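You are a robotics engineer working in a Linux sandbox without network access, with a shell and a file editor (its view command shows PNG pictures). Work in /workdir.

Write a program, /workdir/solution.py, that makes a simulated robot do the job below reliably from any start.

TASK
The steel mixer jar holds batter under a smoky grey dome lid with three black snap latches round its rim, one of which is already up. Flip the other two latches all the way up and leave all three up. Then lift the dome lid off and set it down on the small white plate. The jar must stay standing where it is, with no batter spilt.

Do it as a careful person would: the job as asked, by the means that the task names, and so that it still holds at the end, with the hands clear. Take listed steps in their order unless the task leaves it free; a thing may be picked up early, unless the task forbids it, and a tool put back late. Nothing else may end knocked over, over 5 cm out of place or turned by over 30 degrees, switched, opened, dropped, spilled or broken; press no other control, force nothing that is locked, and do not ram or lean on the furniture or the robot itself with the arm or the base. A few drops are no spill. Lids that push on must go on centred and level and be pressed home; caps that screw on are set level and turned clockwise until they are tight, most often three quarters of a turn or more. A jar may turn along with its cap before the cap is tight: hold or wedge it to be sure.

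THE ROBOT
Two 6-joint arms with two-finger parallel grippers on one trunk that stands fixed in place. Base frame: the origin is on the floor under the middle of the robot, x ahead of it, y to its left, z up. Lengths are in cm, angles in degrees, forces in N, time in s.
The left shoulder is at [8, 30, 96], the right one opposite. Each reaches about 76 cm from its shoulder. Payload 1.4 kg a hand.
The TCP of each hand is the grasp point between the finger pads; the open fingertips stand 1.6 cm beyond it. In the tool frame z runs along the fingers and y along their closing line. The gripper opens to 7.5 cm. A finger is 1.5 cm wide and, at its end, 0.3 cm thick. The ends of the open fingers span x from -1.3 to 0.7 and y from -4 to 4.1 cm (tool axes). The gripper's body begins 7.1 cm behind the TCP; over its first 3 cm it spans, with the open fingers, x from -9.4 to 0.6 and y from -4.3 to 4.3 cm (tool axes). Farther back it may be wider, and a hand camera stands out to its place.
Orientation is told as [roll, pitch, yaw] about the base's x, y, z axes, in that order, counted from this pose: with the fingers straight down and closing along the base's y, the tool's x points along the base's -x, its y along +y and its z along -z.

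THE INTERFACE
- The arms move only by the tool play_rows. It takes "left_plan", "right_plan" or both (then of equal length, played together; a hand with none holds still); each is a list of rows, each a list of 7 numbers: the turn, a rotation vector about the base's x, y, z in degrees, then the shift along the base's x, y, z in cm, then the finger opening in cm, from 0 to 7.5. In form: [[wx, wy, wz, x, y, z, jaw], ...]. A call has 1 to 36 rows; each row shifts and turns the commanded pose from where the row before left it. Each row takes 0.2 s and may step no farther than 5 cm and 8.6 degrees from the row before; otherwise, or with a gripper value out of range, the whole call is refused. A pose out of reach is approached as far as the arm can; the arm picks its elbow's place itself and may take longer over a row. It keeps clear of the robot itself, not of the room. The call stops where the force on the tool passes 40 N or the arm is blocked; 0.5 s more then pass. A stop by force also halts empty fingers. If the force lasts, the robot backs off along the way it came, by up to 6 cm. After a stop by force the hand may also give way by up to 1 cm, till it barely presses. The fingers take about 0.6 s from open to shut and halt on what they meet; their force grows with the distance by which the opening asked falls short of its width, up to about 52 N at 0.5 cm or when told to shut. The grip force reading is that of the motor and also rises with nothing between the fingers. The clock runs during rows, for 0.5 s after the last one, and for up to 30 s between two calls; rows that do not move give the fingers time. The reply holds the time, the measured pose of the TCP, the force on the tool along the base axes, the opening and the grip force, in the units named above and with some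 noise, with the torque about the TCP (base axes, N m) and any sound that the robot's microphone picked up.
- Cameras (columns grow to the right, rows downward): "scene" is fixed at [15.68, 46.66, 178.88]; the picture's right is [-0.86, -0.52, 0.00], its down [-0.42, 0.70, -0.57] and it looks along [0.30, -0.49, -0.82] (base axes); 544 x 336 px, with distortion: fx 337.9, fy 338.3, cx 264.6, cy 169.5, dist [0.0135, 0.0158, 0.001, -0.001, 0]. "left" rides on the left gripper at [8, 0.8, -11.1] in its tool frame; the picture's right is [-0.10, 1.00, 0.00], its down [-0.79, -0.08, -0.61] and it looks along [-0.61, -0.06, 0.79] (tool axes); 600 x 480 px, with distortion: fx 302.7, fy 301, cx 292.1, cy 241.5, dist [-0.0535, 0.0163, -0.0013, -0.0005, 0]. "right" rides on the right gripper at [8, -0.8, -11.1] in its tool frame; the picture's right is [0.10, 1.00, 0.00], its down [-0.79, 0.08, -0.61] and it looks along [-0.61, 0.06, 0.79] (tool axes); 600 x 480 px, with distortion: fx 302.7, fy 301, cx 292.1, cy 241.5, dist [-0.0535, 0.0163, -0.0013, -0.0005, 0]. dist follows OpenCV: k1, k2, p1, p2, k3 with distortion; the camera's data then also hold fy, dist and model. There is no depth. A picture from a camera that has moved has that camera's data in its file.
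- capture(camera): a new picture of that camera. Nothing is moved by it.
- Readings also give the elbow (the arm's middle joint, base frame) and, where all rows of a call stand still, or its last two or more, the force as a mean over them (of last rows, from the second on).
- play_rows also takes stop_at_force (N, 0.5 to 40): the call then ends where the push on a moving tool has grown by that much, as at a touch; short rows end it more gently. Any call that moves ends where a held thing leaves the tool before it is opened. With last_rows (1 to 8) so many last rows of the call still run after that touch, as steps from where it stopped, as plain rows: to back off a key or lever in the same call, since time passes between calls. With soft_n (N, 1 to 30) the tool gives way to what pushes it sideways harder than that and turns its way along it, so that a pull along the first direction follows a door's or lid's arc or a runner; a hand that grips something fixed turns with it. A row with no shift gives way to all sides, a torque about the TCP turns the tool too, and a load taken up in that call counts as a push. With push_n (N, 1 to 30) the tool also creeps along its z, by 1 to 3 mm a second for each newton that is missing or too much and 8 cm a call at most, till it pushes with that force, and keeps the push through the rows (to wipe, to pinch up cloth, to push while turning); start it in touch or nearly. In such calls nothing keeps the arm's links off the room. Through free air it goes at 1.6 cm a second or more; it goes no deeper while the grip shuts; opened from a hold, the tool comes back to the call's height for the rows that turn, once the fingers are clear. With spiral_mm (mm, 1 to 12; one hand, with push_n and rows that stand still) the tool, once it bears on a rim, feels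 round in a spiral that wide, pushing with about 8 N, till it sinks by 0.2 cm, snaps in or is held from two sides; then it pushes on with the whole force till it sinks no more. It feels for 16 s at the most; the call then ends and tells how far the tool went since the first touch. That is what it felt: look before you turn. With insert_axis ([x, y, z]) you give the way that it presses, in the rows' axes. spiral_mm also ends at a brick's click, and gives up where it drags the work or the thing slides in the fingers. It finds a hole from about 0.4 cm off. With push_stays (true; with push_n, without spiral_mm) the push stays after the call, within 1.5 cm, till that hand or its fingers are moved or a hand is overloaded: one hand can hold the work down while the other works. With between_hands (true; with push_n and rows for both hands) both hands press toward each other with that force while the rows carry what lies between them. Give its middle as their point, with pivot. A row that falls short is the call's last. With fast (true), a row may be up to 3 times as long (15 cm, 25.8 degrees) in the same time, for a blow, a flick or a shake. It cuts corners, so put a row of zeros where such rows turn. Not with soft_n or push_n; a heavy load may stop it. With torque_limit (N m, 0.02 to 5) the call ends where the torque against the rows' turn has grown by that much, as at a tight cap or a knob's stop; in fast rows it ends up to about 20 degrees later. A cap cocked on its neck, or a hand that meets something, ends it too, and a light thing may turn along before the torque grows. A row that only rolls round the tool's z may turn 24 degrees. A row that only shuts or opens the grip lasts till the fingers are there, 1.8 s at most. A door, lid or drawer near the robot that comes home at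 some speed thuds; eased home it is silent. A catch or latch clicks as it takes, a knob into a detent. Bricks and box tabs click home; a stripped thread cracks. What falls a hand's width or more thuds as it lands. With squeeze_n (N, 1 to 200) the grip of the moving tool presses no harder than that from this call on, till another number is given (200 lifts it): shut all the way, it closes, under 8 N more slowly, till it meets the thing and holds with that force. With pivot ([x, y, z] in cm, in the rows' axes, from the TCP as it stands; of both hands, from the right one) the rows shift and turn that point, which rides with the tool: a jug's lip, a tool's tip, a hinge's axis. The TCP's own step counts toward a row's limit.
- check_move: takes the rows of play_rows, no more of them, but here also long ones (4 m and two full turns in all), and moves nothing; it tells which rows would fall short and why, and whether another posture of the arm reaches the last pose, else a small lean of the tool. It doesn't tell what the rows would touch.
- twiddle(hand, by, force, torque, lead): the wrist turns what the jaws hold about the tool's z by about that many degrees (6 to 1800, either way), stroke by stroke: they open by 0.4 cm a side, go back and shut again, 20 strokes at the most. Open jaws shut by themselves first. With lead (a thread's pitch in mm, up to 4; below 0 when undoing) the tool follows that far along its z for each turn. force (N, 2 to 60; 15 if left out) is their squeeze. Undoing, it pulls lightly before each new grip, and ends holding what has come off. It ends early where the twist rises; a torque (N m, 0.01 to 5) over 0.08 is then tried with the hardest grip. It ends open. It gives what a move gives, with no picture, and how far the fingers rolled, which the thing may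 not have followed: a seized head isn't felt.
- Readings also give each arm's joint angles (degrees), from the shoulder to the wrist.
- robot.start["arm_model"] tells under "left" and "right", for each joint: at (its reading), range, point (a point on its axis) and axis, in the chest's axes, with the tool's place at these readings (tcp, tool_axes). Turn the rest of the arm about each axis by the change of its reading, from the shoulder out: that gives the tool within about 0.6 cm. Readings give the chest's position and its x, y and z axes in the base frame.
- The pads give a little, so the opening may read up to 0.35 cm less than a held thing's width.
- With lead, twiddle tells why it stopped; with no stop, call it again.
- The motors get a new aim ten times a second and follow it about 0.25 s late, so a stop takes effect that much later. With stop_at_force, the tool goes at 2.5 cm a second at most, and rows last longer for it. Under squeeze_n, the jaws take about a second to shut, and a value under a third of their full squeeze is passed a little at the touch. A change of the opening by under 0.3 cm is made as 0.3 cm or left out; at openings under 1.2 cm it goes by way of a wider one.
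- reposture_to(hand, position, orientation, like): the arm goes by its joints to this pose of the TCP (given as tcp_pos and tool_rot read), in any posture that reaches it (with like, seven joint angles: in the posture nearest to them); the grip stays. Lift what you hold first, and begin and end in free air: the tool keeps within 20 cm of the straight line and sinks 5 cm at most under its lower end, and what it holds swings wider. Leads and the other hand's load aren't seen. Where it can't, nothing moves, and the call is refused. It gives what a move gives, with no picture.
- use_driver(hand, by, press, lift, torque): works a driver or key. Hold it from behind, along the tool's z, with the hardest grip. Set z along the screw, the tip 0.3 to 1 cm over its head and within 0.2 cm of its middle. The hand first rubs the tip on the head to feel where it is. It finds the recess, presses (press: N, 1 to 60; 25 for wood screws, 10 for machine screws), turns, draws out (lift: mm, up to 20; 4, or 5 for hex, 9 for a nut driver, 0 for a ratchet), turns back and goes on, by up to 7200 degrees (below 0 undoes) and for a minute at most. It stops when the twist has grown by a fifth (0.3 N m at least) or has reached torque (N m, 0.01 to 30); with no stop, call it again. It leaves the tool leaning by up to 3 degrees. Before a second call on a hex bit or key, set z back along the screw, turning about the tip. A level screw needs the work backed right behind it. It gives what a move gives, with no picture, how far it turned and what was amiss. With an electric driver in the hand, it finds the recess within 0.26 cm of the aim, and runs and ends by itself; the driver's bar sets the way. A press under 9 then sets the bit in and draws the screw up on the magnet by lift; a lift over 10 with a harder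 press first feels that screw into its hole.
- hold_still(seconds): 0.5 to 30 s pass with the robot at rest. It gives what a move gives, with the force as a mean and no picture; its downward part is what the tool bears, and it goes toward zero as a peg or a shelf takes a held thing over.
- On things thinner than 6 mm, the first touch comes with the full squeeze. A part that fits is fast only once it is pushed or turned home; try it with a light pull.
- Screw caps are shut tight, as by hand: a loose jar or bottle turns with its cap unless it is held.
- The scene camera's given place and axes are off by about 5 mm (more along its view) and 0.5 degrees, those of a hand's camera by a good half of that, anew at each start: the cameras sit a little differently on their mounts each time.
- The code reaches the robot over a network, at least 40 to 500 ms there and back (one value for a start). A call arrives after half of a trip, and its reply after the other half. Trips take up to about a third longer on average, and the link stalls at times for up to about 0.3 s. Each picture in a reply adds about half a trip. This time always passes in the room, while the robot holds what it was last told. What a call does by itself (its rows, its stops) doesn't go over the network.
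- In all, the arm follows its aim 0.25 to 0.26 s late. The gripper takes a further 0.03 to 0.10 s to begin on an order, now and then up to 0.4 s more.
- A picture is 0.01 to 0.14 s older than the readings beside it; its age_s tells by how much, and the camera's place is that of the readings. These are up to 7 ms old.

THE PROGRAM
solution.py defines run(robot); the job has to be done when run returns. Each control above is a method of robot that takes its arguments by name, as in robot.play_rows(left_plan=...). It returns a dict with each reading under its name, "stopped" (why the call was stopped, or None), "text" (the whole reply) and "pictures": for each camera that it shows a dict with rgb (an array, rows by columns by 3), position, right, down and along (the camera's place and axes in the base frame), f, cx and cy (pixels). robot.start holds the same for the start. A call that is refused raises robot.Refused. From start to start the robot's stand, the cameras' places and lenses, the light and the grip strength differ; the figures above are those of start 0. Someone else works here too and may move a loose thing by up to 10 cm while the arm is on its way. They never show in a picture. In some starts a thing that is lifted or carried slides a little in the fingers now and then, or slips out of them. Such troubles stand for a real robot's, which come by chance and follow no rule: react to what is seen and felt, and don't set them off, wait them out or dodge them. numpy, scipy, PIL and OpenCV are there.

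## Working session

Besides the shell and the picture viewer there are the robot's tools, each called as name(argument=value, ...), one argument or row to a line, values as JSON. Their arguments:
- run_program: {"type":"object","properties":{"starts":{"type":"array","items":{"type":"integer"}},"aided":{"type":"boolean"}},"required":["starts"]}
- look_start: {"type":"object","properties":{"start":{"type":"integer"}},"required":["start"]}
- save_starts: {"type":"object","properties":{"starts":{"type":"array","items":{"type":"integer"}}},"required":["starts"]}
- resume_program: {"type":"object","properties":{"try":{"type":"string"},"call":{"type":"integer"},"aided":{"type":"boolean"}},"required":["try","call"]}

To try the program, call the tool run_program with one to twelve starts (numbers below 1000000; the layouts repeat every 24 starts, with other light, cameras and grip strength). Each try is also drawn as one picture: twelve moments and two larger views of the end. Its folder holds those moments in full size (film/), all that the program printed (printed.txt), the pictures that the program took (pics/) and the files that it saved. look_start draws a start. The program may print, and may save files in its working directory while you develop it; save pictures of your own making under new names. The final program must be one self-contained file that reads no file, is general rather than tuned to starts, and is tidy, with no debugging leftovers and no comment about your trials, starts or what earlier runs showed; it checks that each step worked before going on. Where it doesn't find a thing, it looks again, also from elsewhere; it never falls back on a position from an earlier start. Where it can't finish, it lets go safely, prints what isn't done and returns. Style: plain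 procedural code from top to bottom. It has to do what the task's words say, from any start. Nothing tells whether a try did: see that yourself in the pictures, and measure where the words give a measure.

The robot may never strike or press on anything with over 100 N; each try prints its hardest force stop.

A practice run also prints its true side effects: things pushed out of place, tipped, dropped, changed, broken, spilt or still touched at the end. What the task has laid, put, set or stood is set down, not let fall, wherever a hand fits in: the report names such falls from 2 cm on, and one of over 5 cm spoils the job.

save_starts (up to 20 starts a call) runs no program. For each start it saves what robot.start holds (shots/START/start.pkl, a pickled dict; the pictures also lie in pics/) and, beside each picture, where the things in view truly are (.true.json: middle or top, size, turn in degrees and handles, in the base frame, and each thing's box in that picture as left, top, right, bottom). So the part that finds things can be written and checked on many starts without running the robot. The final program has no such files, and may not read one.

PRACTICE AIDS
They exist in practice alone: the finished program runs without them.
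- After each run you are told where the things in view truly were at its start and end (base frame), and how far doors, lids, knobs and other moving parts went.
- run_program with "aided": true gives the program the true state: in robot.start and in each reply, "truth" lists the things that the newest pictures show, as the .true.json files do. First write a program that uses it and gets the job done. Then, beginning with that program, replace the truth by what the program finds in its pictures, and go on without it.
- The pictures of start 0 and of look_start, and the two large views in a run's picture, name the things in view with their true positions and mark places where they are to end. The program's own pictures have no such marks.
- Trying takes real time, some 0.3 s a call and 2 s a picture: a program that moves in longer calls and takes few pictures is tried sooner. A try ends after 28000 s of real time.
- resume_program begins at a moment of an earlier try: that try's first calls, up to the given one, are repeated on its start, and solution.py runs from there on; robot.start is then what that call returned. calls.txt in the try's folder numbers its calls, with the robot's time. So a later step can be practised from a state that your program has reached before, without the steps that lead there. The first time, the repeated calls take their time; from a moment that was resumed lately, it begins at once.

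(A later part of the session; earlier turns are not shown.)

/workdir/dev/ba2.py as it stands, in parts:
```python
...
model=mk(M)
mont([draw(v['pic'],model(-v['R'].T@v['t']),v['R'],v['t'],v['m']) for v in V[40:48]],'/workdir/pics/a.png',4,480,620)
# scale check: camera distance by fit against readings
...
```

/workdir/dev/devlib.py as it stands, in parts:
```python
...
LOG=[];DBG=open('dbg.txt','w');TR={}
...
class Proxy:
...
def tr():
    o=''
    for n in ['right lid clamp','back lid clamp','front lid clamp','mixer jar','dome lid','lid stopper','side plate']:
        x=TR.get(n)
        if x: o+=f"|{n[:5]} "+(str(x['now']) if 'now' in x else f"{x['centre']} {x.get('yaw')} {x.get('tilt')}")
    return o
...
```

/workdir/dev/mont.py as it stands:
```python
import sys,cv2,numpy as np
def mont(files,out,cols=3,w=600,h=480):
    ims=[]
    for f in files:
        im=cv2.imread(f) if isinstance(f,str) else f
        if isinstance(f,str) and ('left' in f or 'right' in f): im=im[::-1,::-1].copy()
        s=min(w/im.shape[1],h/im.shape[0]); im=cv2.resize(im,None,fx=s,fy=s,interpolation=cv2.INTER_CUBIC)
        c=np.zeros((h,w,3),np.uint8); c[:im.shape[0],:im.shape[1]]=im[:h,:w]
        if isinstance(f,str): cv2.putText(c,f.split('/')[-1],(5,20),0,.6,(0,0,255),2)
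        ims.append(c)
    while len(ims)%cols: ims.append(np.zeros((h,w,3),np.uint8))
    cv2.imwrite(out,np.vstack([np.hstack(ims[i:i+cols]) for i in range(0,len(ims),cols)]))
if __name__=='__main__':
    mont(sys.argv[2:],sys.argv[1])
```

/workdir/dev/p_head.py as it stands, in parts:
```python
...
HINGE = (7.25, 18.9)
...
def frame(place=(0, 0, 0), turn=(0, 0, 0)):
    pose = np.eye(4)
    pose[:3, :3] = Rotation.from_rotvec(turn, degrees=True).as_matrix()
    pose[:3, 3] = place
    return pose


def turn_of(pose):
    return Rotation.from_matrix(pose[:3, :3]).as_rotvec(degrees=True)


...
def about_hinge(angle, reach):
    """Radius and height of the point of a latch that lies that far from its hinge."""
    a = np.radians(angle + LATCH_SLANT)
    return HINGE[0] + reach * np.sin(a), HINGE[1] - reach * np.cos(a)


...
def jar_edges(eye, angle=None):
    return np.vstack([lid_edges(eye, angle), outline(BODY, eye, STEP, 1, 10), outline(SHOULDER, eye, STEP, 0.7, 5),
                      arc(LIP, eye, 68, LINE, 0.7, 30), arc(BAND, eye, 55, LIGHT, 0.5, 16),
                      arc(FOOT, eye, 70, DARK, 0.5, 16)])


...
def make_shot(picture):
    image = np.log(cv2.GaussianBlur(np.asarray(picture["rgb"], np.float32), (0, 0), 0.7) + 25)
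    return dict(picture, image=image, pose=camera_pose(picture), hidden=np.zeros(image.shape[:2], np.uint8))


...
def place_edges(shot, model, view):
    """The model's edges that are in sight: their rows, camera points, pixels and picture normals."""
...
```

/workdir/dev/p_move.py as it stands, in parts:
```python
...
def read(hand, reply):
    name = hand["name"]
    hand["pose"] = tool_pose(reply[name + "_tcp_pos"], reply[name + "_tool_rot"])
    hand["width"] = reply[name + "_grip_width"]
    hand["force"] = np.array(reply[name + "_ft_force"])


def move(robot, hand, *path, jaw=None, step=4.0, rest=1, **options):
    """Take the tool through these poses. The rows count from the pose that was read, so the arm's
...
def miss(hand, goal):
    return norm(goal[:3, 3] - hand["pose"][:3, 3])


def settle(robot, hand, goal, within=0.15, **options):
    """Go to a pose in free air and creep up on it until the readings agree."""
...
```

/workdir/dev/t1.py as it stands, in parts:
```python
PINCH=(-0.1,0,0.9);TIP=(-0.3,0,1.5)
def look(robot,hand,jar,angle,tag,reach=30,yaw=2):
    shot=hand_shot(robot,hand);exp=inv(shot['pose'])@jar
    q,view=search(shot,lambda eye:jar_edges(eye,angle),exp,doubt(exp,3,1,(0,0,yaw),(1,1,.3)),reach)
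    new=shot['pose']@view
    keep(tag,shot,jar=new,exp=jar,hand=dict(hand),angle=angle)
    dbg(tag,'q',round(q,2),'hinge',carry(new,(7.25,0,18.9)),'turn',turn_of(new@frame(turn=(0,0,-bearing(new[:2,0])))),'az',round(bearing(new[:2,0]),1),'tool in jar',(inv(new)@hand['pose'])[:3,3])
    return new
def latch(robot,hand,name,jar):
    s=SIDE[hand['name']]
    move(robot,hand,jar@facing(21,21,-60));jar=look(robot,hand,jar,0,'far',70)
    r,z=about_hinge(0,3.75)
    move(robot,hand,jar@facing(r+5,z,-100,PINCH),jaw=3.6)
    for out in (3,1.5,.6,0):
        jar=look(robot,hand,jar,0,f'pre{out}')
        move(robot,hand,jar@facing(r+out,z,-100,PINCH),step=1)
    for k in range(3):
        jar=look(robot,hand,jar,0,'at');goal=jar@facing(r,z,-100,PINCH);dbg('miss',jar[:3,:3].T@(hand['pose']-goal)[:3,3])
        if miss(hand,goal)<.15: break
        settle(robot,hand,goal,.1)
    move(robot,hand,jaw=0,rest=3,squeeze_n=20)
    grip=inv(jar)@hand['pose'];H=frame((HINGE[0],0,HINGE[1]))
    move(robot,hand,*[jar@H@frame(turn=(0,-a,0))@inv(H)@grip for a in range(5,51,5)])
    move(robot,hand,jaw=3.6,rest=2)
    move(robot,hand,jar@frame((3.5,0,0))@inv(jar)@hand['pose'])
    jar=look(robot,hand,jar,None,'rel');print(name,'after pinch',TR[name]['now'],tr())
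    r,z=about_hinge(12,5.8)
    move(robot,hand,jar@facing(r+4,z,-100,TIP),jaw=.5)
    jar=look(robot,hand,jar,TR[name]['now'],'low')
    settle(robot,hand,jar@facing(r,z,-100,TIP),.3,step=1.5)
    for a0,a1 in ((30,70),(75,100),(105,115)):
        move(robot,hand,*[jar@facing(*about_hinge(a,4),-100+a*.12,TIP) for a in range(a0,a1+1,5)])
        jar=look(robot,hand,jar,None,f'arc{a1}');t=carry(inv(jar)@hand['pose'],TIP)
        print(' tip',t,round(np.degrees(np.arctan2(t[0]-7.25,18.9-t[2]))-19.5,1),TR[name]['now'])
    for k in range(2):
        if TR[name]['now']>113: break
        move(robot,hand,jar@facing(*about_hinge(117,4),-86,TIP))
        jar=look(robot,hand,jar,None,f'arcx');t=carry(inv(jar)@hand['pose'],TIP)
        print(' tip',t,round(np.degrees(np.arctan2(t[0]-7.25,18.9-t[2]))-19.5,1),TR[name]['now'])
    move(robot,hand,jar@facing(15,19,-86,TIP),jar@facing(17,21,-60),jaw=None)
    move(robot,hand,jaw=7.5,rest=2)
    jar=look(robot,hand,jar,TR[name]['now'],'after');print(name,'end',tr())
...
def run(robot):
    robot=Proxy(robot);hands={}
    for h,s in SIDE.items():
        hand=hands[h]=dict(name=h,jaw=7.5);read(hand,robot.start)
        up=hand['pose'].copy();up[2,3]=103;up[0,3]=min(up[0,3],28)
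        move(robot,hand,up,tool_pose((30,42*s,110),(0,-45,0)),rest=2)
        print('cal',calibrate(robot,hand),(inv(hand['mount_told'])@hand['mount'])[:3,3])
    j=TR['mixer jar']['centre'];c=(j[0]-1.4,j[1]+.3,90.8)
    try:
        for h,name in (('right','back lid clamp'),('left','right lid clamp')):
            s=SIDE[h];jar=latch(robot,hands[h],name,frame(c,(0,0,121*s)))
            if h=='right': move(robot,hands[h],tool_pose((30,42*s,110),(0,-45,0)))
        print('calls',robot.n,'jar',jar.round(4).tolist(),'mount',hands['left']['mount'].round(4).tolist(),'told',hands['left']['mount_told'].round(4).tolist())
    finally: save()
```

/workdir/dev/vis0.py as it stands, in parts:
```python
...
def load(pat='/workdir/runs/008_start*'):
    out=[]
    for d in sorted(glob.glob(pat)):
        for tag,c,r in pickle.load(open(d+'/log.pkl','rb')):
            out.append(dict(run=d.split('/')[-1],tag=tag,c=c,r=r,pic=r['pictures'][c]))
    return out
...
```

```bash
cd /workdir/dev; cat > lv.py <<'E'
import sys,os,pickle,importlib.util
import numpy as np,cv2
from mont import mont
np.set_printoptions(precision=2,suppress=True,linewidth=170)
exec(open('/workdir/dev/p_head.py').read())
def loadlog(run):
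    L=pickle.load(open(f'/workdir/runs/{run}/log.pkl','rb'))
    for e in L: e['shot']['image']=make_shot(e['shot'])['image']
    return L
def draw(shot,model,view,s=2,box=None,label='',col=(0,0,255),im=None):
    im=cv2.resize(shot['rgb'][:,:,::-1],None,fx=s,fy=s,interpolation=cv2.INTER_CUBIC)
    rows,pts,uv,n=place_edges(shot,model,view)
    for p in uv: cv2.circle(im,tuple(((p+.5)*s-.5).round().astype(int)),1,col,-1)
    if shot['rgb'].shape[0]==480: im=im[::-1,::-1].copy()
    if box: im=im[box[1]*s:box[3]*s,box[0]*s:box[2]*s].copy()
    cv2.putText(im,label,(5,25),0,.9,(0,255,255),2)
    return im
if __name__=='__main__':
    L=loadlog(sys.argv[1]);idx=[int(a) for a in sys.argv[2:]]
    mont([draw(L[i]['shot'],lambda e:jar_edges(e,L[i].get('angle')),inv(L[i]['shot']['pose'])@L[i]['jar'],box=(130,130,470,480),label=f"{i} {L[i]['tag']}") for i in idx],'/workdir/pics/a.png',4,480,494)
E
cut -c1-190 ../runs/009_start2/dbg.txt | grep -v capture | head -42; python lv.py 009_start2 0 1 2 3 4 5 6 7
```

```text
  #1 l 2.4 9 [29.73, 42.14, 110.09] [0.2, -44.7, 0.1] F [1.0, 0.0, 1.8] w 7.49 0.1  
  #3 r 5.2 9 [30.05, -41.97, 110.06] [-0.4, -44.6, 0.7] F [1.3, -1.2, 3.2] w 7.49 0.1  
  #5 r 7.9 9 [45.07, -17.34, 111.68] [1.5, -60.2, 56.5] F [-0.3, -1.4, -0.7] w 7.49 0.1  
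far q 0.52 hinge [ 52.28  -5.38 109.75] turn [ 1.15 -0.57  0.  ] az -123.5 tool in jar [21.2   0.61 21.1 ]
  #7 r 10.4 7 [48.48, -11.11, 106.5] [-173.6, -78.0, -129.3] F [0.8, -0.5, 1.8] w 3.6 0.0  
pre3 q 0.43 hinge [ 51.76  -5.2  110.21] turn [ 2.29 -0.29  0.02] az -122.7 tool in jar [14.16  0.53 15.38]
  #9 r 12.0 3 [48.52, -9.29, 105.86] [173.3, -78.0, -116.4] F [-2.9, -1.1, 1.1] w 3.6 0.0  
pre1.5 q 0.45 hinge [ 51.75  -5.27 110.26] turn [ 2.82 -0.16  0.03] az -122.8 tool in jar [12.59 -0.42 14.66]
  #11 r 13.7 3 [49.92, -8.11, 106.23] [173.7, -77.4, -116.5] F [-5.0, -2.1, 0.8] w 3.6 0.0  
pre0.6 q 0.44 hinge [ 51.77  -5.2  110.24] turn [2.75 0.09 0.03] az -122.8 tool in jar [10.85  0.16 14.96]
  #13 r 15.1 2 [50.27, -7.18, 106.5] [173.1, -77.4, -116.0] F [0.3, -1.7, -1.8] w 3.6 0.0  
pre0 q 0.42 hinge [ 51.81  -5.15 110.31] turn [2.66 0.84 0.03] az -123.3 tool in jar [ 9.92  0.01 15.09]
  #15 r 16.5 2 [50.64, -6.7, 106.45] [169.0, -78.1, -112.3] F [-3.2, -1.4, -1.0] w 3.6 0.0  
at q 0.44 hinge [ 51.8   -5.15 110.27] turn [2.58 0.36 0.03] az -123.0 tool in jar [ 9.32  0.   15.11]
miss [-0.06  0.   -0.  ]
  #17 r 19.1 3 [50.69, -6.72, 106.6] [170.1, -77.9, -113.6] F [-3.5, -2.2, 0.0] w 1.68 16.7  
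  #18 r 21.9 11 [49.76, -8.34, 107.92] [4.0, -50.5, 53.1] F [-3.1, -0.3, -7.4] w 1.66 16.7  ['heard: pop']
  #19 r 23.5 2 [49.81, -8.3, 107.76] [4.0, -50.4, 53.1] F [-0.3, 0.5, -1.3] w 3.55 0.2  ['heard: snap']
  #20 r 24.5 2 [48.07, -11.36, 108.96] [2.7, -51.3, 54.1] F [1.9, 0.9, 0.5] w 3.55 0.1  
rel q 0.45 hinge [ 51.56  -6.37 109.85] turn [ 0.77 -0.62 -0.  ] az -123.5 tool in jar [13.4  -0.15 18.1 ]
  #22 r 27.6 8 [46.82, -13.25, 104.73] [-177.5, -78.4, -125.8] F [-0.2, -0.3, 0.5] w 0.46 0.1  
low q 0.47 hinge [ 50.84  -6.65 110.15] turn [ 2.59 -0.33  0.02] az -124.7 tool in jar [15.19  0.59 13.71]
  #24 r 29.5 4 [48.05, -10.23, 104.48] [174.7, -77.6, -119.2] F [-3.7, -1.0, 1.7] w 0.46 0.0  
  #25 r 30.5 2 [48.33, -9.99, 104.48] [175.0, -77.5, -119.7] F [-3.0, -0.7, 0.8] w 0.46 0.0  
  #26 r 33.1 10 [47.86, -10.89, 108.58] [148.9, -86.0, -94.3] F [0.6, 0.4, -3.5] w 0.46 0.0  
arc70 q 0.37 hinge [ 50.91  -6.49 110.19] turn [ 2.75 -0.71  0.02] az -124.7 tool in jar [12.72  0.03 17.5 ]
  #28 r 35.5 7 [48.27, -10.91, 111.61] [115.2, -88.7, -59.8] F [1.1, -0.1, -2.1] w 0.46 0.1  
arc100 q 0.41 hinge [ 50.79  -6.47 110.13] turn [ 2.04 -0.81  0.01] az -124.7 tool in jar [12.29  0.42 20.54]
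  #30 r 37.2 4 [48.15, -10.29, 112.93] [-3.8, -88.8, 59.4] F [-0.6, -1.5, -1.6] w 0.46 0.0  
arc115 q 0.41 hinge [ 50.78  -6.36 110.17] turn [2.06 0.14 0.02] az -124.5 tool in jar [11.91 -0.   21.75]
  #32 r 38.6 2 [48.14, -9.95, 113.07] [23.2, -87.5, 32.1] F [-2.7, -1.6, -1.2] w 0.46 0.1  
arcx q 0.4 hinge [ 50.8   -6.38 110.16] turn [2.18 0.06 0.02] az -124.5 tool in jar [11.62 -0.21 21.93]
  #34 r 39.9 2 [48.28, -9.91, 112.82] [25.8, -87.2, 29.5] F [-4.5, -1.6, -0.4] w 0.46 0.0  
arcx q 0.4 hinge [ 50.79  -6.39 110.15] turn [2.4  0.06 0.02] az -124.5 tool in jar [11.51 -0.15 21.68]
  #36 r 42.3 7 [45.49, -14.35, 112.15] [3.0, -63.0, 53.0] F [-3.5, -0.5, -2.8] w 0.46 0.0  
  #37 r 44.1 2 [45.49, -14.39, 112.16] [3.2, -63.0, 52.7] F [0.8, 0.6, 0.1] w 7.49 0.1  
after q 0.52 hinge [ 51.16  -6.45 109.88] turn [ 1.69 -0.78  0.01] az -125.1 tool in jar [16.97 -0.06 21.46]
  #39 r 47.0 9 [30.08, -41.79, 109.8] [0.5, -44.4, 0.1] F [0.2, 1.9, -3.6] w 7.49 0.1  
  #40 l 49.4 9 [45.05, 19.02, 111.74] [-0.3, -60.0, -58.5] F [-4.0, -0.4, -3.5] w 7.49 0.1  
far q 0.5 hinge [ 51.47   5.53 109.23] turn [-1.64  1.84 -0.01] az 118.3 tool in jar [22.04 -0.54 21.63]
  #42 l 51.8 7 [48.35, 11.63, 105.85] [-172.1, -79.0, 110.3] F [-0.9, 0.5, 2.2] w 3.6 0.1  
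pre3 q 0.39 hinge [ 52.51   6.05 108.39] turn [-0.25  1.61  0.01] az 118.9 tool in jar [14.01  0.95 16.35]
```

View /workdir/pics/a.png

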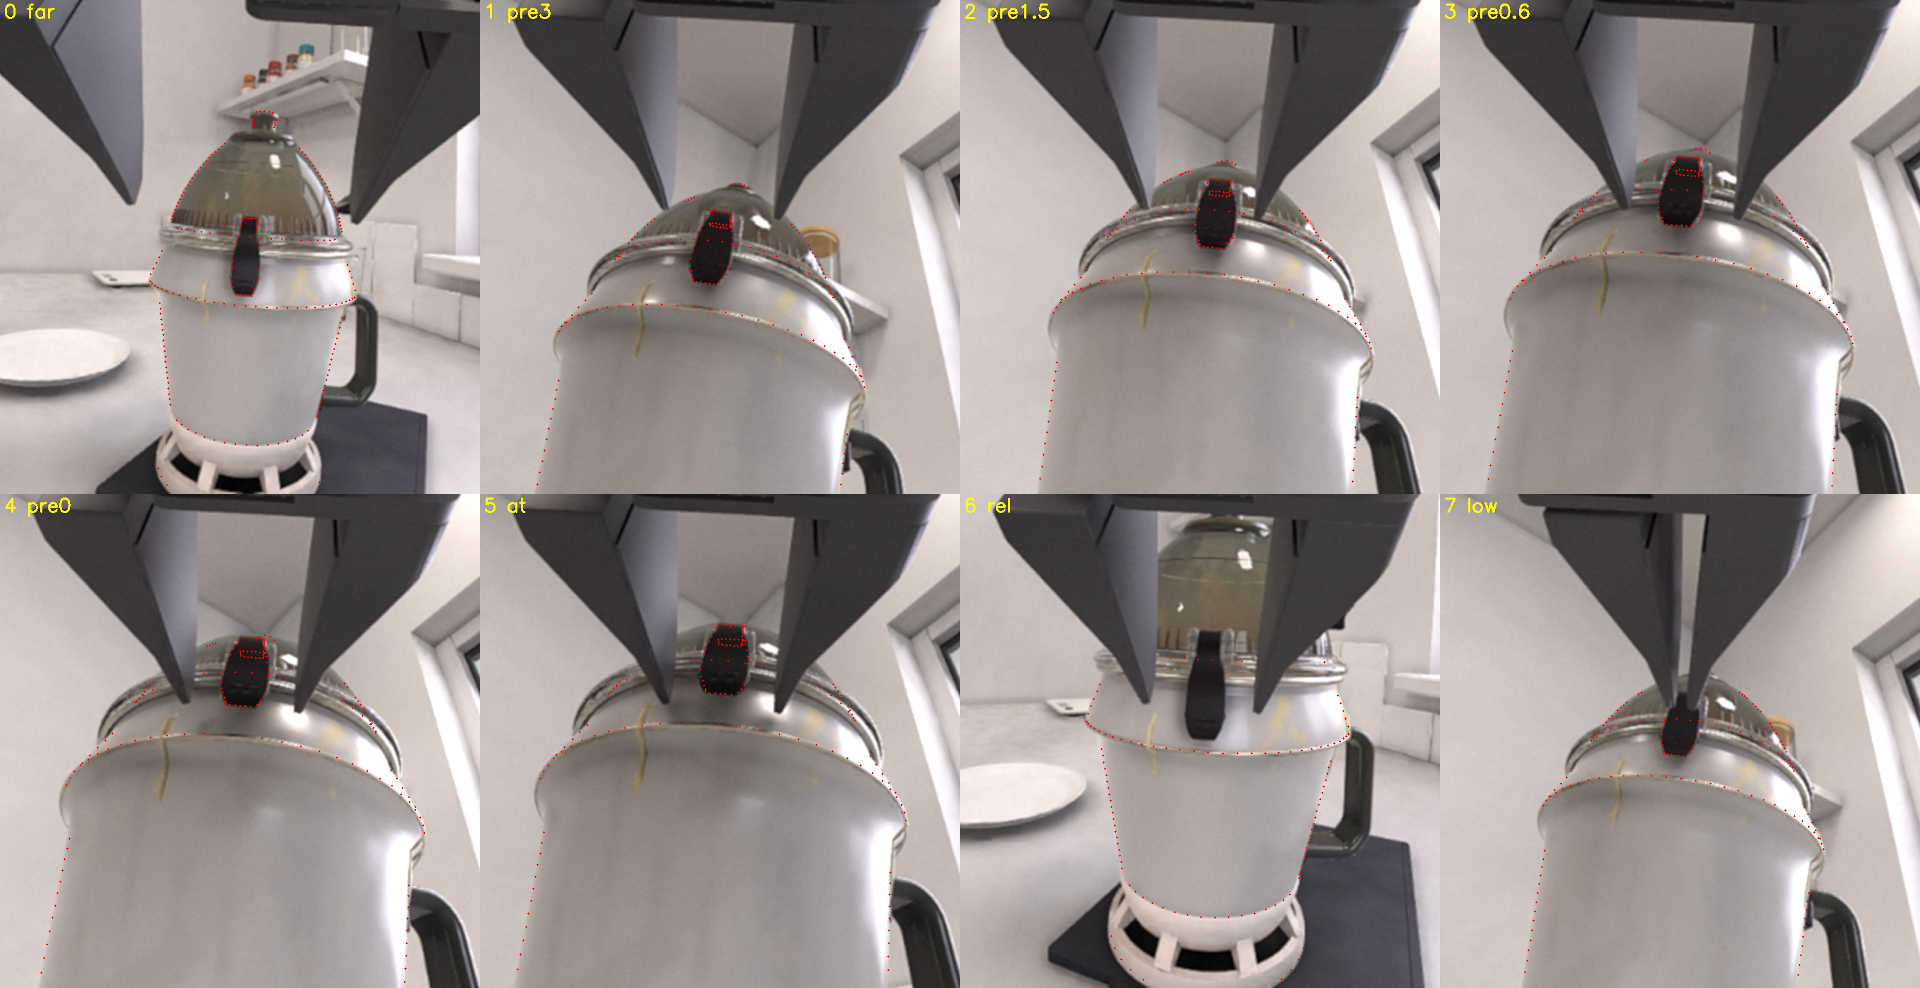

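```bash
cd /workdir/runs; cut -c1-190 009_start2/dbg.txt | grep -v capture | sed -n 48,62p; for d in 003_start2 005_start2 006_start2 007_start2; do echo == $d; grep -B1 -A1 heard $d/printed.txt | cut -c1-210; done; ls 009_start2 009_start2/film; sed -n 15,22p 009_start2/calls.txt | cut -c1-250
```

```text
pre0 q 0.46 hinge [ 52.39   6.3  108.36] turn [1.45 1.46 0.01] az 117.8 tool in jar [ 9.89  0.09 14.97]
  #50 l 58.2 2 [51.23, 8.4, 104.65] [-177.1, -81.7, 115.0] F [-0.4, 1.0, -1.1] w 3.6 0.1  
at q 0.43 hinge [ 52.48   6.07 108.59] turn [0.68 1.24 0.01] az 116.8 tool in jar [ 9.69  0.1  14.97]
miss [ 0.32  0.1  -0.14]
  #52 l 59.7 2 [51.6, 8.22, 104.79] [-175.5, -81.5, 112.7] F [-4.8, 0.9, 0.3] w 3.6 0.6  
  #53 l 60.7 2 [51.59, 8.17, 104.8] [-174.6, -81.5, 111.8] F [-3.3, 2.2, 0.8] w 3.6 0.3  
  #54 l 61.7 2 [51.59, 8.14, 104.84] [-172.7, -81.1, 109.8] F [-5.8, 2.5, 0.4] w 3.6 0.3  
  #55 l 62.7 2 [51.58, 8.12, 104.87] [-172.8, -81.1, 110.1] F [2.9, 2.9, 0.5] w 3.6 0.5  
at q 0.43 hinge [ 52.38   6.27 108.4 ] turn [1.16 1.3  0.01] az 117.6 tool in jar [ 9.06 -0.11 15.43]
miss [-0.31 -0.11  0.32]
  #57 l 64.1 2 [51.46, 8.09, 104.81] [179.9, -81.0, 117.5] F [3.7, 1.8, 1.8] w 3.6 0.1  
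  #58 l 65.1 2 [51.28, 8.13, 104.58] [-178.8, -81.3, 116.2] F [3.2, 0.6, -0.3] w 3.6 0.1  
  #59 l 66.1 2 [51.21, 8.13, 104.53] [-174.5, -81.8, 112.0] F [2.8, 0.9, -0.9] w 3.6 0.1  
  #60 l 67.2 2 [51.21, 8.14, 104.52] [-173.9, -81.8, 111.4] F [1.1, 0.9, -0.5] w 3.6 0.0  
at q 0.42 hinge [ 52.39   6.28 108.37] turn [1.24 1.66 0.01] az 117.9 tool in jar [ 9.23  0.2  15.07]
== 003_start2
== 005_start2
    a20 lid stopper [56.2, 1.0, 117.1] None -12.0 0
a30 left t 20.8 cmd [ 50.51  10.58 107.49] [  0.   -73.48 -59.33] got [50.9, 10.16, 106.6] [-0.6, -73.7, -58.9] F [2.8, -3.4, -3.3] w 1.54 11.4 q [10.8, 9.5, 0.0, 102.3, 2.2, 43.8, -17.6]  ['heard: pop']
    a30 right lid clamp [51.4, 8.3, 107.9] 2.5 None None
== 006_start2
    >> grip  | right 19.5 | back  115.0 | front 114.4 | mixer [57.4, 0.8, 99.4] -9.0 0 | dome  [56.0, 1.1, 111.7] -9.0 0 | lid s [56.2, 1.0, 117.1] -10.0 0
 l 98.9 cmd [ 55.85   1.3  118.57] err [0.04 0.31 0.63] [-0.3 -0.8  0.6] F [-6.2, 3.6, -4.7] w 2.23 27.9  ['heard: pop']
    >> lift  | right 19.5 | back  115.0 | front 114.3 | mixer [57.4, 0.8, 99.4] -9.0 0 | dome  [56.0, 1.1, 111.7] -9.0 0 | lid s [56.0, 1.0, 118.7] -10.0 1
== 007_start2
009_start2:
calls.txt
dbg.txt
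film
film.png
log.pkl
pics
printed.txt
solution.py

009_start2/film:
00_0s.png
01_10s.png
02_17s.png
03_28s.png
04_39s.png
05_44s.png
06_55s.png
07_61s.png
08_72s.png
09_83s.png
10_89s.png
11_97s.png
15 16.5 s play_rows
16 16.6 s capture
17 19.1 s play_rows
18 21.9 s play_rows
19 23.5 s play_rows
20 24.5 s play_rows
21 24.6 s capture
22 27.6 s play_rows
```

View /workdir/runs/009_start2/film.png

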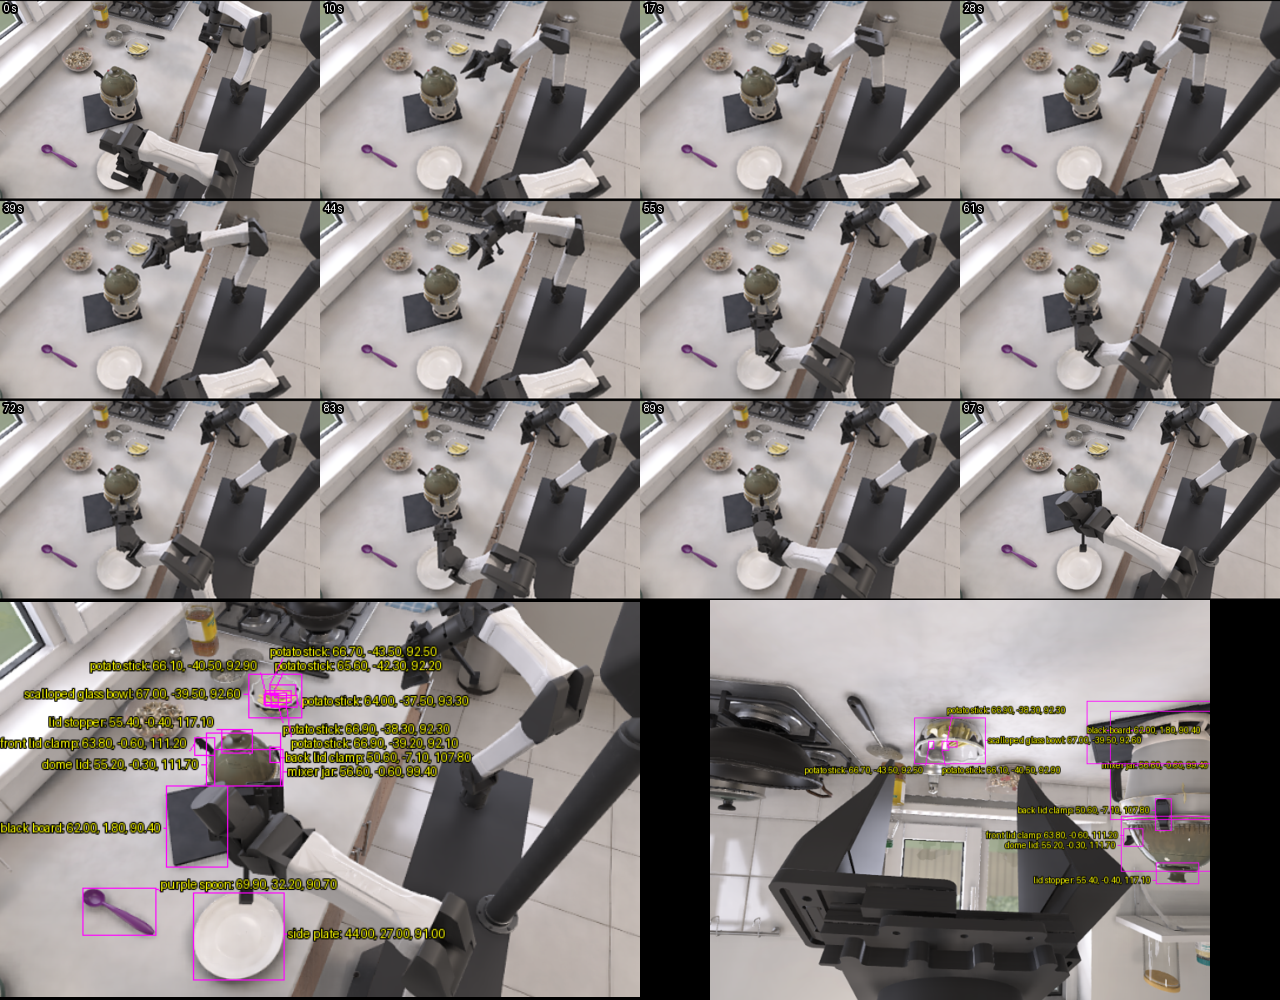

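```bash
cd /workdir/dev; cat > mkstate.py <<'E'
import sys,pickle,numpy as np
L=pickle.load(open(f'/workdir/runs/{sys.argv[1]}/log.pkl','rb'));e=L[int(sys.argv[2])];h=e['hand']
print(f"HAND=dict(name={h['name']!r},jaw={h['jaw']},width={h['width']},mount=np.array({h['mount'].tolist()}),mount_told=np.array({h['mount_told'].tolist()}))\nJAR=np.array({e['jar'].tolist()})")
E
sed -n '1,9p' t1.py > tlook.py
cat > t2.py <<'E'
def run(robot):
    robot=Proxy(robot);hand=HAND;jar=look(robot,hand,JAR,0,'x')
    move(robot,hand,jaw=0,rest=3,squeeze_n=200)
    print('w',hand['width'],tr())
    grip=inv(jar)@hand['pose'];H=frame((HINGE[0],0,HINGE[1]));at=hand['pose']
    for a in range(5,51,5):
        goal=jar@H@frame(turn=(0,-a,0))@inv(H)@grip
        ch=np.r_[turn_of(goal@inv(at)),goal[:3,3]-at[:3,3]];at=goal
        r=robot.play_rows(right_plan=[[*ch.tolist(),0]]);read(hand,r);robot.capture(camera='right')
        print(a,jar[:3,:3].T@(hand['pose']-goal)[:3,3],jar[:3,:3].T@hand['force'],jar[:3,:3].T@r['right_wrist_torque'],TR['back lid clamp']['now'],TR['mixer jar']['centre'],TR['mixer jar']['tilt'],TR['dome lid']['centre'],TR['dome lid']['tilt'],'heard' in r['text'])
E
(cat p_head.py p_move.py devlib.py tlook.py; python mkstate.py 009_start2 5; cat t2.py) > ../solution.py
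```

```text
(no output)
```

resume_program(
  try="009_start2",
  call=15,
  aided=true,
)

```text
start 2: the program crashed; ended at 17 s after 0 calls; force stops 0; side effects: jar is still touched; picture: runs/010_start2/film.png
truly, at the start (base frame, cm): back lid clamp middle [51.7, -5.9, 107.8], turned to -0.0 degrees (shut 0.0, open 115.0); right lid clamp middle [51.8, 8.0, 107.8], turned to -0.0 degrees (shut 0.0, open 115.0); mixer jar middle [57.4, 0.7, 99.4], turned -13.0 degrees; side plate middle [44.0, 27.0, 91.0], turned -90.0 degrees; dome lid middle [56.0, 1.0, 111.7], turned -13.0 degrees; lid stopper middle [56.3, 0.9, 117.1], turned -13.0 degrees; potato stick middle [64.0, -37.5, 93.3], turned 58.0 degrees; purple spoon middle [69.9, 32.2, 90.7], turned -6.0 degrees; potato stick middle [65.6, -42.3, 92.2], turned -17.0 degrees; potato stick middle [66.1, -40.5, 92.9], turned -2.0 degrees; black board middle [62.0, 1.9, 90.4], turned -50.0 degrees; potato stick middle [66.7, -43.5, 92.5], turned -5.0 degrees; potato stick middle [66.9, -39.2, 92.1], turned -20.0 degrees
truly, at the end (base frame, cm): back lid clamp middle [51.7, -5.9, 107.8], turned to -0.0 degrees (shut 0.0, open 115.0); right lid clamp middle [51.8, 8.0, 107.8], turned to -0.0 degrees (shut 0.0, open 115.0); mixer jar middle [57.4, 0.7, 99.4], turned -13.0 degrees; dome lid middle [56.0, 1.0, 111.7], turned -13.0 degrees; lid stopper middle [56.3, 0.9, 117.1], turned -13.0 degrees; front lid clamp middle [64.6, 0.9, 111.3], turned to 114.8 degrees (shut 0.0, open 115.0); black board middle [62.0, 1.9, 90.4], turned -50.0 degrees; side plate middle [44.0, 27.0, 91.0], turned -90.0 degrees; potato stick middle [64.0, -37.5, 93.3], turned 58.0 degrees; potato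 stick middle [67.6, -36.8, 92.0], turned -22.0 degrees; potato stick middle [68.9, -36.1, 92.1], turned -26.0 degrees; potato stick middle [66.9, -38.3, 92.3], turned -23.0 degrees; potato stick middle [66.9, -39.2, 92.1], turned -20.0 degrees; potato stick middle [69.1, -38.2, 92.3], turned -21.0 degrees; scalloped glass bowl middle [67.0, -39.5, 92.6], turned -90.0 degrees; potato stick middle [66.1, -40.5, 92.9], turned -2.0 degrees
truly, parts that move: back lid clamp turns from 0 (shut) to 115 (open) degrees: -0 at the start, -0 to -0 on the way, -0 at the end; right lid clamp turns from 0 (shut) to 115 (open) degrees: -0 at the start, -0 to -0 on the way, -0 at the end; front lid clamp turns from 0 (shut) to 115 (open) degrees: 114.8 at the start, 114.8 to 114.8 on the way, 114.8 at the end
Traceback (most recent call last):
  File "solution.py", line 399
    HAND=dict(name='right',jaw=3.6,width=3.6,mount=np.array([[0.09791224653723274, -0.7857286192267732, -0.6107730584317074, 7.772972718976798], [0.995195035334077, 0.07741697549041843, 0.059945421445852236, -1.0297103789110196], [0.00018336967319890294, -0.6137077063504295, 0.7895332909647685, -11.318072898581487], [0.0, 0.0, 0.0, 1.0]]),mount_told=np.array([[0.09942608127059856, -0.7864815868396678, -0.6095581743569111, 7.997391437370538], [0.995044904684464, 0.07839941776007897, 0.061148744519952794, -0.812716279462272], [-0.00030335566282743974, -0.6126175355448441, 0.7903794424947446, -11.111315063779323], [0.0, 0.0, 0.0, 1.0]]))
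    ^^^^
IndentationError: expected an indented block after function definition on line 398
```

```bash
cd /workdir/dev; sed -n '1,8p' t1.py > tlook.py; (cat p_head.py p_move.py devlib.py tlook.py; python mkstate.py 009_start2 5; cat t2.py) > ../solution.py; python -m py_compile ../solution.py
```

```text
(no output)
```

resume_program(
  try="009_start2",
  call=15,
  aided=true,
)

```text
start 2: the program ran to its end; ended at 28 s after 22 calls; force stops 0; side effects: clamp back is still touched; picture: runs/011_start2/film.png
truly, at the start (base frame, cm): back lid clamp middle [51.7, -5.9, 107.8], turned to -0.0 degrees (shut 0.0, open 115.0); right lid clamp middle [51.8, 8.0, 107.8], turned to -0.0 degrees (shut 0.0, open 115.0); mixer jar middle [57.4, 0.7, 99.4], turned -13.0 degrees; side plate middle [44.0, 27.0, 91.0], turned -90.0 degrees; dome lid middle [56.0, 1.0, 111.7], turned -13.0 degrees; lid stopper middle [56.3, 0.9, 117.1], turned -13.0 degrees; potato stick middle [64.0, -37.5, 93.3], turned 58.0 degrees; purple spoon middle [69.9, 32.2, 90.7], turned -6.0 degrees; potato stick middle [65.6, -42.3, 92.2], turned -17.0 degrees; potato stick middle [66.1, -40.5, 92.9], turned -2.0 degrees; black board middle [62.0, 1.9, 90.4], turned -50.0 degrees; potato stick middle [66.7, -43.5, 92.5], turned -5.0 degrees; potato stick middle [66.9, -39.2, 92.1], turned -20.0 degrees
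truly, at the end (base frame, cm): back lid clamp middle [51.2, -6.9, 109.0], turned to 46.2 degrees (shut 0.0, open 115.0); right lid clamp middle [51.9, 8.0, 107.8], turned to -0.0 degrees (shut 0.0, open 115.0); mixer jar middle [57.5, 0.6, 99.4], turned -13.0 degrees; dome lid middle [56.1, 1.0, 111.7], turned -13.0 degrees; lid stopper middle [56.3, 0.9, 117.1], turned -13.0 degrees; front lid clamp middle [64.7, 0.9, 111.3], turned to 114.6 degrees (shut 0.0, open 115.0); black board middle [62.0, 1.9, 90.4], turned -50.0 degrees; side plate middle [44.0, 27.0, 91.0], turned -90.0 degrees; potato stick middle [69.1, -38.2, 92.3], turned -21.0 degrees; potato stick middle [66.1, -40.5, 92.9], turned -2.0 degrees; scalloped glass bowl middle [67.0, -39.5, 92.6], turned -90.0 degrees; potato stick middle [66.7, -43.5, 92.5], turned -5.0 degrees
truly, parts that move: back lid clamp turns from 0 (shut) to 115 (open) degrees: -0 at the start, -0 to 46.2 on the way, 46.2 at the end; right lid clamp turns from 0 (shut) to 115 (open) degrees: -0 at the start, -0 to -0 on the way, -0 at the end; front lid clamp turns from 0 (shut) to 115 (open) degrees: 114.8 at the start, 114.6 to 114.8 on the way, 114.6 at the end
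w 1.63 |right -0.0|back  0.1|front 114.7|mixer [57.5, 0.7, 99.4] -13.0 0|dome  [56.1, 1.1, 111.7] -13.0 0|lid s [56.3, 1.0, 117.1] -13.0 0|side  [44.0, 27.0, 91.0] -90.0 0
5 [-0.2   0.13 -0.07] [ 0.21  0.03 -2.09] [ 0.04  0.17 -0.08] 0.8 [57.5, 0.7, 99.4] 0 [56.1, 1.1, 111.7] 0 False
10 [-0.35  0.11 -0.09] [-2.69  1.51 -3.85] [0.01 0.1  0.1 ] 3.4 [57.5, 0.7, 99.4] 0 [56.1, 1.1, 111.7] 0 False
15 [-0.38  0.19 -0.2 ] [ 2.36 -1.07 -2.16] [0.1  0.15 0.01] 7.3 [57.5, 0.7, 99.4] 0 [56.1, 1.1, 111.7] 0 False
20 [-0.34  0.33 -0.23] [ 0.71  0.36 -2.17] [ 0.24  0.1  -0.09] 12.3 [57.5, 0.7, 99.4] 0 [56.1, 1.0, 111.7] 0 False
25 [-0.31  0.43 -0.26] [ 1.71 -2.67 -4.03] [ 0.05 -0.02 -0.02] 17.5 [57.5, 0.7, 99.4] 0 [56.1, 1.0, 111.7] 0 False
30 [-0.25  0.26 -0.25] [ 3.35 -2.9  -5.28] [ 0.1  -0.03  0.04] 24.8 [57.5, 0.7, 99.4] 0 [56.1, 1.0, 111.7] 0 False
35 [-0.26  0.28 -0.26] [-0.39  0.6  -2.3 ] [ 0.01 -0.01  0.09] 30.0 [57.5, 0.7, 99.4] 0 [56.1, 1.0, 111.7] 0 False
40 [-0.21  0.3  -0.25] [ 2.76 -4.36 -5.65] [ 0.09  0.03 -0.01] 35.8 [57.5, 0.6, 99.4] 0 [56.1, 1.0, 111.7] 0 False
45 [-0.19  0.35 -0.28] [ 5.03 -5.49 -7.61] [0.11 0.02 0.  ] 40.8 [57.5, 0.6, 99.4] 0 [56.1, 1.0, 111.7] 0 False
50 [-0.24  0.28 -0.24] [ 0.08 -1.13 -1.33] [0.06 0.04 0.01] 46.2 [57.5, 0.6, 99.4] 0 [56.1, 1.0, 111.7] 0 False
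```

```bash
cd /workdir/dev; python - <<'E'
s=open('t1.py').read()
s=s.replace("PINCH=(-0.1,0,0.9)","PINCH=(-0.1,0,1.0)").replace("about_hinge(0,3.75)","about_hinge(0,3.65)").replace("squeeze_n=20","squeeze_n=200")
s=s.replace("((30,70),(75,100),(105,115))","((30,50),(55,70),(75,85),(90,95),(100,100),(105,105))")
s=s.replace("print(' tip',t,round","print(' tip',t[[0,2]],round").replace("'jar',jar.round(4).tolist(),'mount',hands['left']['mount'].round(4).tolist(),'told',hands['left']['mount_told'].round(4).tolist()","len(LOG)")
s=s.replace("print(name,'after pinch',TR[name]['now'],tr())","print(name,'after pinch',TR[name]['now'],TR['mixer jar']['centre'])")
s=s.replace("if miss(hand,goal)<.15: break\n        settle(robot,hand,goal,.1)","if miss(hand,goal)<.22: break\n        move(robot,hand,goal)")
open('t1.py','w').write(s)
E
cat p_head.py p_move.py devlib.py t1.py > ../solution.py
```

```text
(no output)
```

run_program(
  starts=[2,0],
  aided=true,
)

```text
start 2: the program ran to its end; ended at 88 s after 83 calls; force stops 0; side effects: none; picture: runs/012_start2/film.png
truly, at the start (base frame, cm): back lid clamp middle [51.7, -5.9, 107.8], turned to -0.0 degrees (shut 0.0, open 115.0); right lid clamp middle [51.8, 8.0, 107.8], turned to -0.0 degrees (shut 0.0, open 115.0); mixer jar middle [57.4, 0.7, 99.4], turned -13.0 degrees; side plate middle [44.0, 27.0, 91.0], turned -90.0 degrees; dome lid middle [56.0, 1.0, 111.7], turned -13.0 degrees; lid stopper middle [56.3, 0.9, 117.1], turned -13.0 degrees; potato stick middle [64.0, -37.5, 93.3], turned 58.0 degrees; purple spoon middle [69.9, 32.2, 90.7], turned -6.0 degrees; potato stick middle [65.6, -42.3, 92.2], turned -17.0 degrees; potato stick middle [66.1, -40.5, 92.9], turned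 -2.0 degrees; black board middle [62.0, 1.9, 90.4], turned -50.0 degrees; potato stick middle [66.7, -43.5, 92.5], turned -5.0 degrees; potato stick middle [66.9, -39.2, 92.1], turned -20.0 degrees
truly, at the end (base frame, cm): back lid clamp middle [51.5, -6.3, 111.2], turned to 114.8 degrees (shut 0.0, open 115.0); right lid clamp middle [51.9, 8.4, 111.2], turned to 115.0 degrees (shut 0.0, open 115.0); mixer jar middle [57.6, 0.6, 99.4], turned -14.0 degrees; dome lid middle [56.2, 0.9, 111.7], turned -14.0 degrees; lid stopper middle [56.4, 0.9, 117.1], turned -14.0 degrees; front lid clamp middle [64.8, 0.7, 111.2], turned to 114.4 degrees (shut 0.0, open 115.0); side plate middle [44.0, 26.4, 91.0], turned -86.0 degrees; black board middle [62.0, 1.8, 90.4], turned -50.0 degrees; purple spoon middle [69.9, 32.2, 90.7], turned -6.0 degrees; potato stick middle [64.0, -37.5, 93.3], turned 58.0 degrees; potato stick middle [66.1, -40.5, 92.9], turned -2.0 degrees; potato stick middle [65.6, -42.3, 92.2], turned -17.0 degrees; potato stick middle [66.7, -43.5, 92.5], turned -5.0 degrees; potato stick middle [66.9, -38.3, 92.3], turned -23.0 degrees; potato stick middle [66.9, -39.2, 92.1], turned -20.0 degrees; scalloped glass bowl middle [67.0, -39.5, 92.6], turned -90.0 degrees
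truly, parts that move: back lid clamp turns from 0 (shut) to 115 (open) degrees: -0 at the start, -0 to 115 on the way, 114.8 at the end; right lid clamp turns from 0 (shut) to 115 (open) degrees: -0 at the start, -0 to 115 on the way, 115 at the end; front lid clamp turns from 0 (shut) to 115 (open) degrees: 114.8 at the start, 114.4 to 114.8 on the way, 114.4 at the end
cal 0.6541212577224735 [-0.05 -0.06  0.56]
cal 0.6418904564060058 [-0.25  0.28 -0.05]
back lid clamp after pinch 46.5 [57.4, 0.6, 99.4]
 tip [10.76 16.39] 34.9 46.5
 tip [11.32 18.82] 69.4 75.2
 tip [11.29 19.76] 82.5 88.2
 tip [10.85 20.67] 96.7 99.7
 tip [10.71 20.81] 99.3 102.2
 tip [10.54 21.41] 107.9 110.1
 tip [10.26 21.71] 113.6 115.0
back lid clamp end |right -0.0|back  115.0|front 114.5|mixer [57.4, 0.6, 99.4] -13.0 0|dome  [56.0, 1.0, 111.7] -13.0 0|lid s [56.2, 0.9, 117.1] -13.0 0|side  [44.0, 27.0, 91.0] -90.0 0
right lid clamp after pinch 43.7 [57.6, 0.6, 99.4]
 tip [ 9.31 15.97] 15.6 64.3
 tip [11.11 19.26] 75.8 92.0
 tip [11.45 19.84] 83.2 97.0
 tip [11.04 20.71] 95.9 108.7
 tip [10.58 20.81] 100.4 112.2
 tip [10.58 21.02] 103.0 115.0
right lid clamp end |right 115.0|back  114.8|front 114.4|mixer [57.6, 0.6, 99.4] -14.0 0|dome  [56.2, 0.9, 111.7] -14.0 0|lid s [56.4, 0.9, 117.1] -14.0 0|side  [44.0, 26.4, 91.0] -86.0 0
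calls 83 33

start 0: the program ran to its end; ended at 86 s after 84 calls; force stops 0; side effects: none; picture: runs/012_start0/film.png
truly, at the start (base frame, cm): back lid clamp middle [56.7, -5.9, 107.8], turned to -0.0 degrees (shut 0.0, open 115.0); right lid clamp middle [56.8, 8.0, 107.8], turned to -0.0 degrees (shut 0.0, open 115.0); mixer jar middle [62.4, 0.7, 99.4], turned -13.0 degrees; side plate middle [49.0, 27.0, 91.0], turned -90.0 degrees; right pot cupboard door middle [38.9, -32.4, 51.0], turned to 0.0 degrees (shut 0.0, open 108.0); potato stick middle [69.0, -37.5, 93.3], turned 58.0 degrees; potato stick middle [71.1, -40.5, 92.9], turned -2.0 degrees; potato stick middle [70.6, -42.3, 92.2], turned -17.0 degrees; potato stick middle [71.9, -38.3, 92.3], turned -23.0 degrees; left pot cupboard door middle [38.9, 12.4, 51.0], turned to 0.0 degrees (shut 0.0, open 108.0); scalloped glass bowl middle [72.0, -39.5, 92.6], turned -90.0 degrees; potato stick middle [71.7, -43.5, 92.5], turned -5.0 degrees; potato stick middle [73.9, -36.1, 92.1], turned -26.0 degrees; potato stick middle [74.1, -38.2, 92.3], turned -21.0 degrees
truly, at the end (base frame, cm): back lid clamp middle [56.6, -6.3, 111.2], turned to 114.1 degrees (shut 0.0, open 115.0); right lid clamp middle [55.9, 8.4, 111.2], turned to 115.0 degrees (shut 0.0, open 115.0); mixer jar middle [62.2, 1.0, 99.4], turned -12.0 degrees; dome lid middle [60.8, 1.3, 111.7], turned -10.0 degrees; lid stopper middle [61.0, 1.2, 117.1], turned -10.0 degrees; front lid clamp middle [69.4, 1.6, 111.2], turned to 114.3 degrees (shut 0.0, open 115.0); side plate middle [49.0, 27.0, 91.0], turned -90.0 degrees; black board middle [67.0, 1.9, 90.4], turned -50.0 degrees; purple spoon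 middle [74.9, 32.2, 90.7], turned -6.0 degrees; potato stick middle [69.0, -37.5, 93.3], turned 58.0 degrees; potato stick middle [70.6, -42.3, 92.2], turned -17.0 degrees; potato stick middle [71.1, -40.5, 92.9], turned -2.0 degrees; potato stick middle [71.7, -43.5, 92.5], turned -5.0 degrees
truly, parts that move: back lid clamp turns from 0 (shut) to 115 (open) degrees: -0 at the start, -0 to 115 on the way, 114.1 at the end; right lid clamp turns from 0 (shut) to 115 (open) degrees: -0 at the start, -0 to 115 on the way, 115 at the end; right pot cupboard door turns from 0 (shut) to 108 (open) degrees: 0 at the start, 0 to 0 on the way, 0 at the end; left pot cupboard door turns from 0 (shut) to 108 (open) degrees: 0 at the start, 0 to 0 on the way, 0 at the end; front lid clamp turns from 0 (shut) to 115 (open) degrees: 114.8 at the start, 114.3 to 114.8 on the way, 114.3 at the end
cal 0.6880427234715271 [-0.05  0.38 -0.09]
cal 0.7191952005010765 [ 0.12 -0.   -0.2 ]
back lid clamp after pinch 49.9 [62.4, 0.6, 99.4]
 tip [10.85 16.23] 33.9 49.9
 tip [11.36 18.55] 65.7 70.1
 tip [11.21 19.89] 84.6 87.6
 tip [11.03 20.66] 95.5 98.0
 tip [10.76 20.84] 99.4 101.4
 tip [10.45 21.17] 105.8 107.5
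 tip [10.17 21.9 ] 116.3 115.0
back lid clamp end |right -0.0|back  114.9|front 114.6|mixer [62.5, 0.6, 99.4] -13.0 0|dome  [61.1, 1.0, 111.7] -13.0 0|lid s [61.3, 0.9, 117.1] -13.0 0|side  [49.0, 27.0, 91.0] -90.0 0
right lid clamp after pinch 38.4 [62.2, 1.0, 99.4]
 tip [10.84 15.21] 24.7 38.4
 tip [11.91 18.7 ] 68.1 79.8
 tip [11.82 19.95] 83.4 96.1
 tip [10.95 21.11] 101.3 115.0
 tip [10.82 21.17] 102.9 115.0
 tip [10.6  21.06] 103.4 115.0
right lid clamp end |right 115.0|back  114.1|front 114.3|mixer [62.2, 1.0, 99.4] -12.0 0|dome  [60.8, 1.3, 111.7] -10.0 0|lid s [61.0, 1.2, 117.1] -10.0 0|side  [49.0, 27.0, 91.0] -90.0 0
calls 84 33
```

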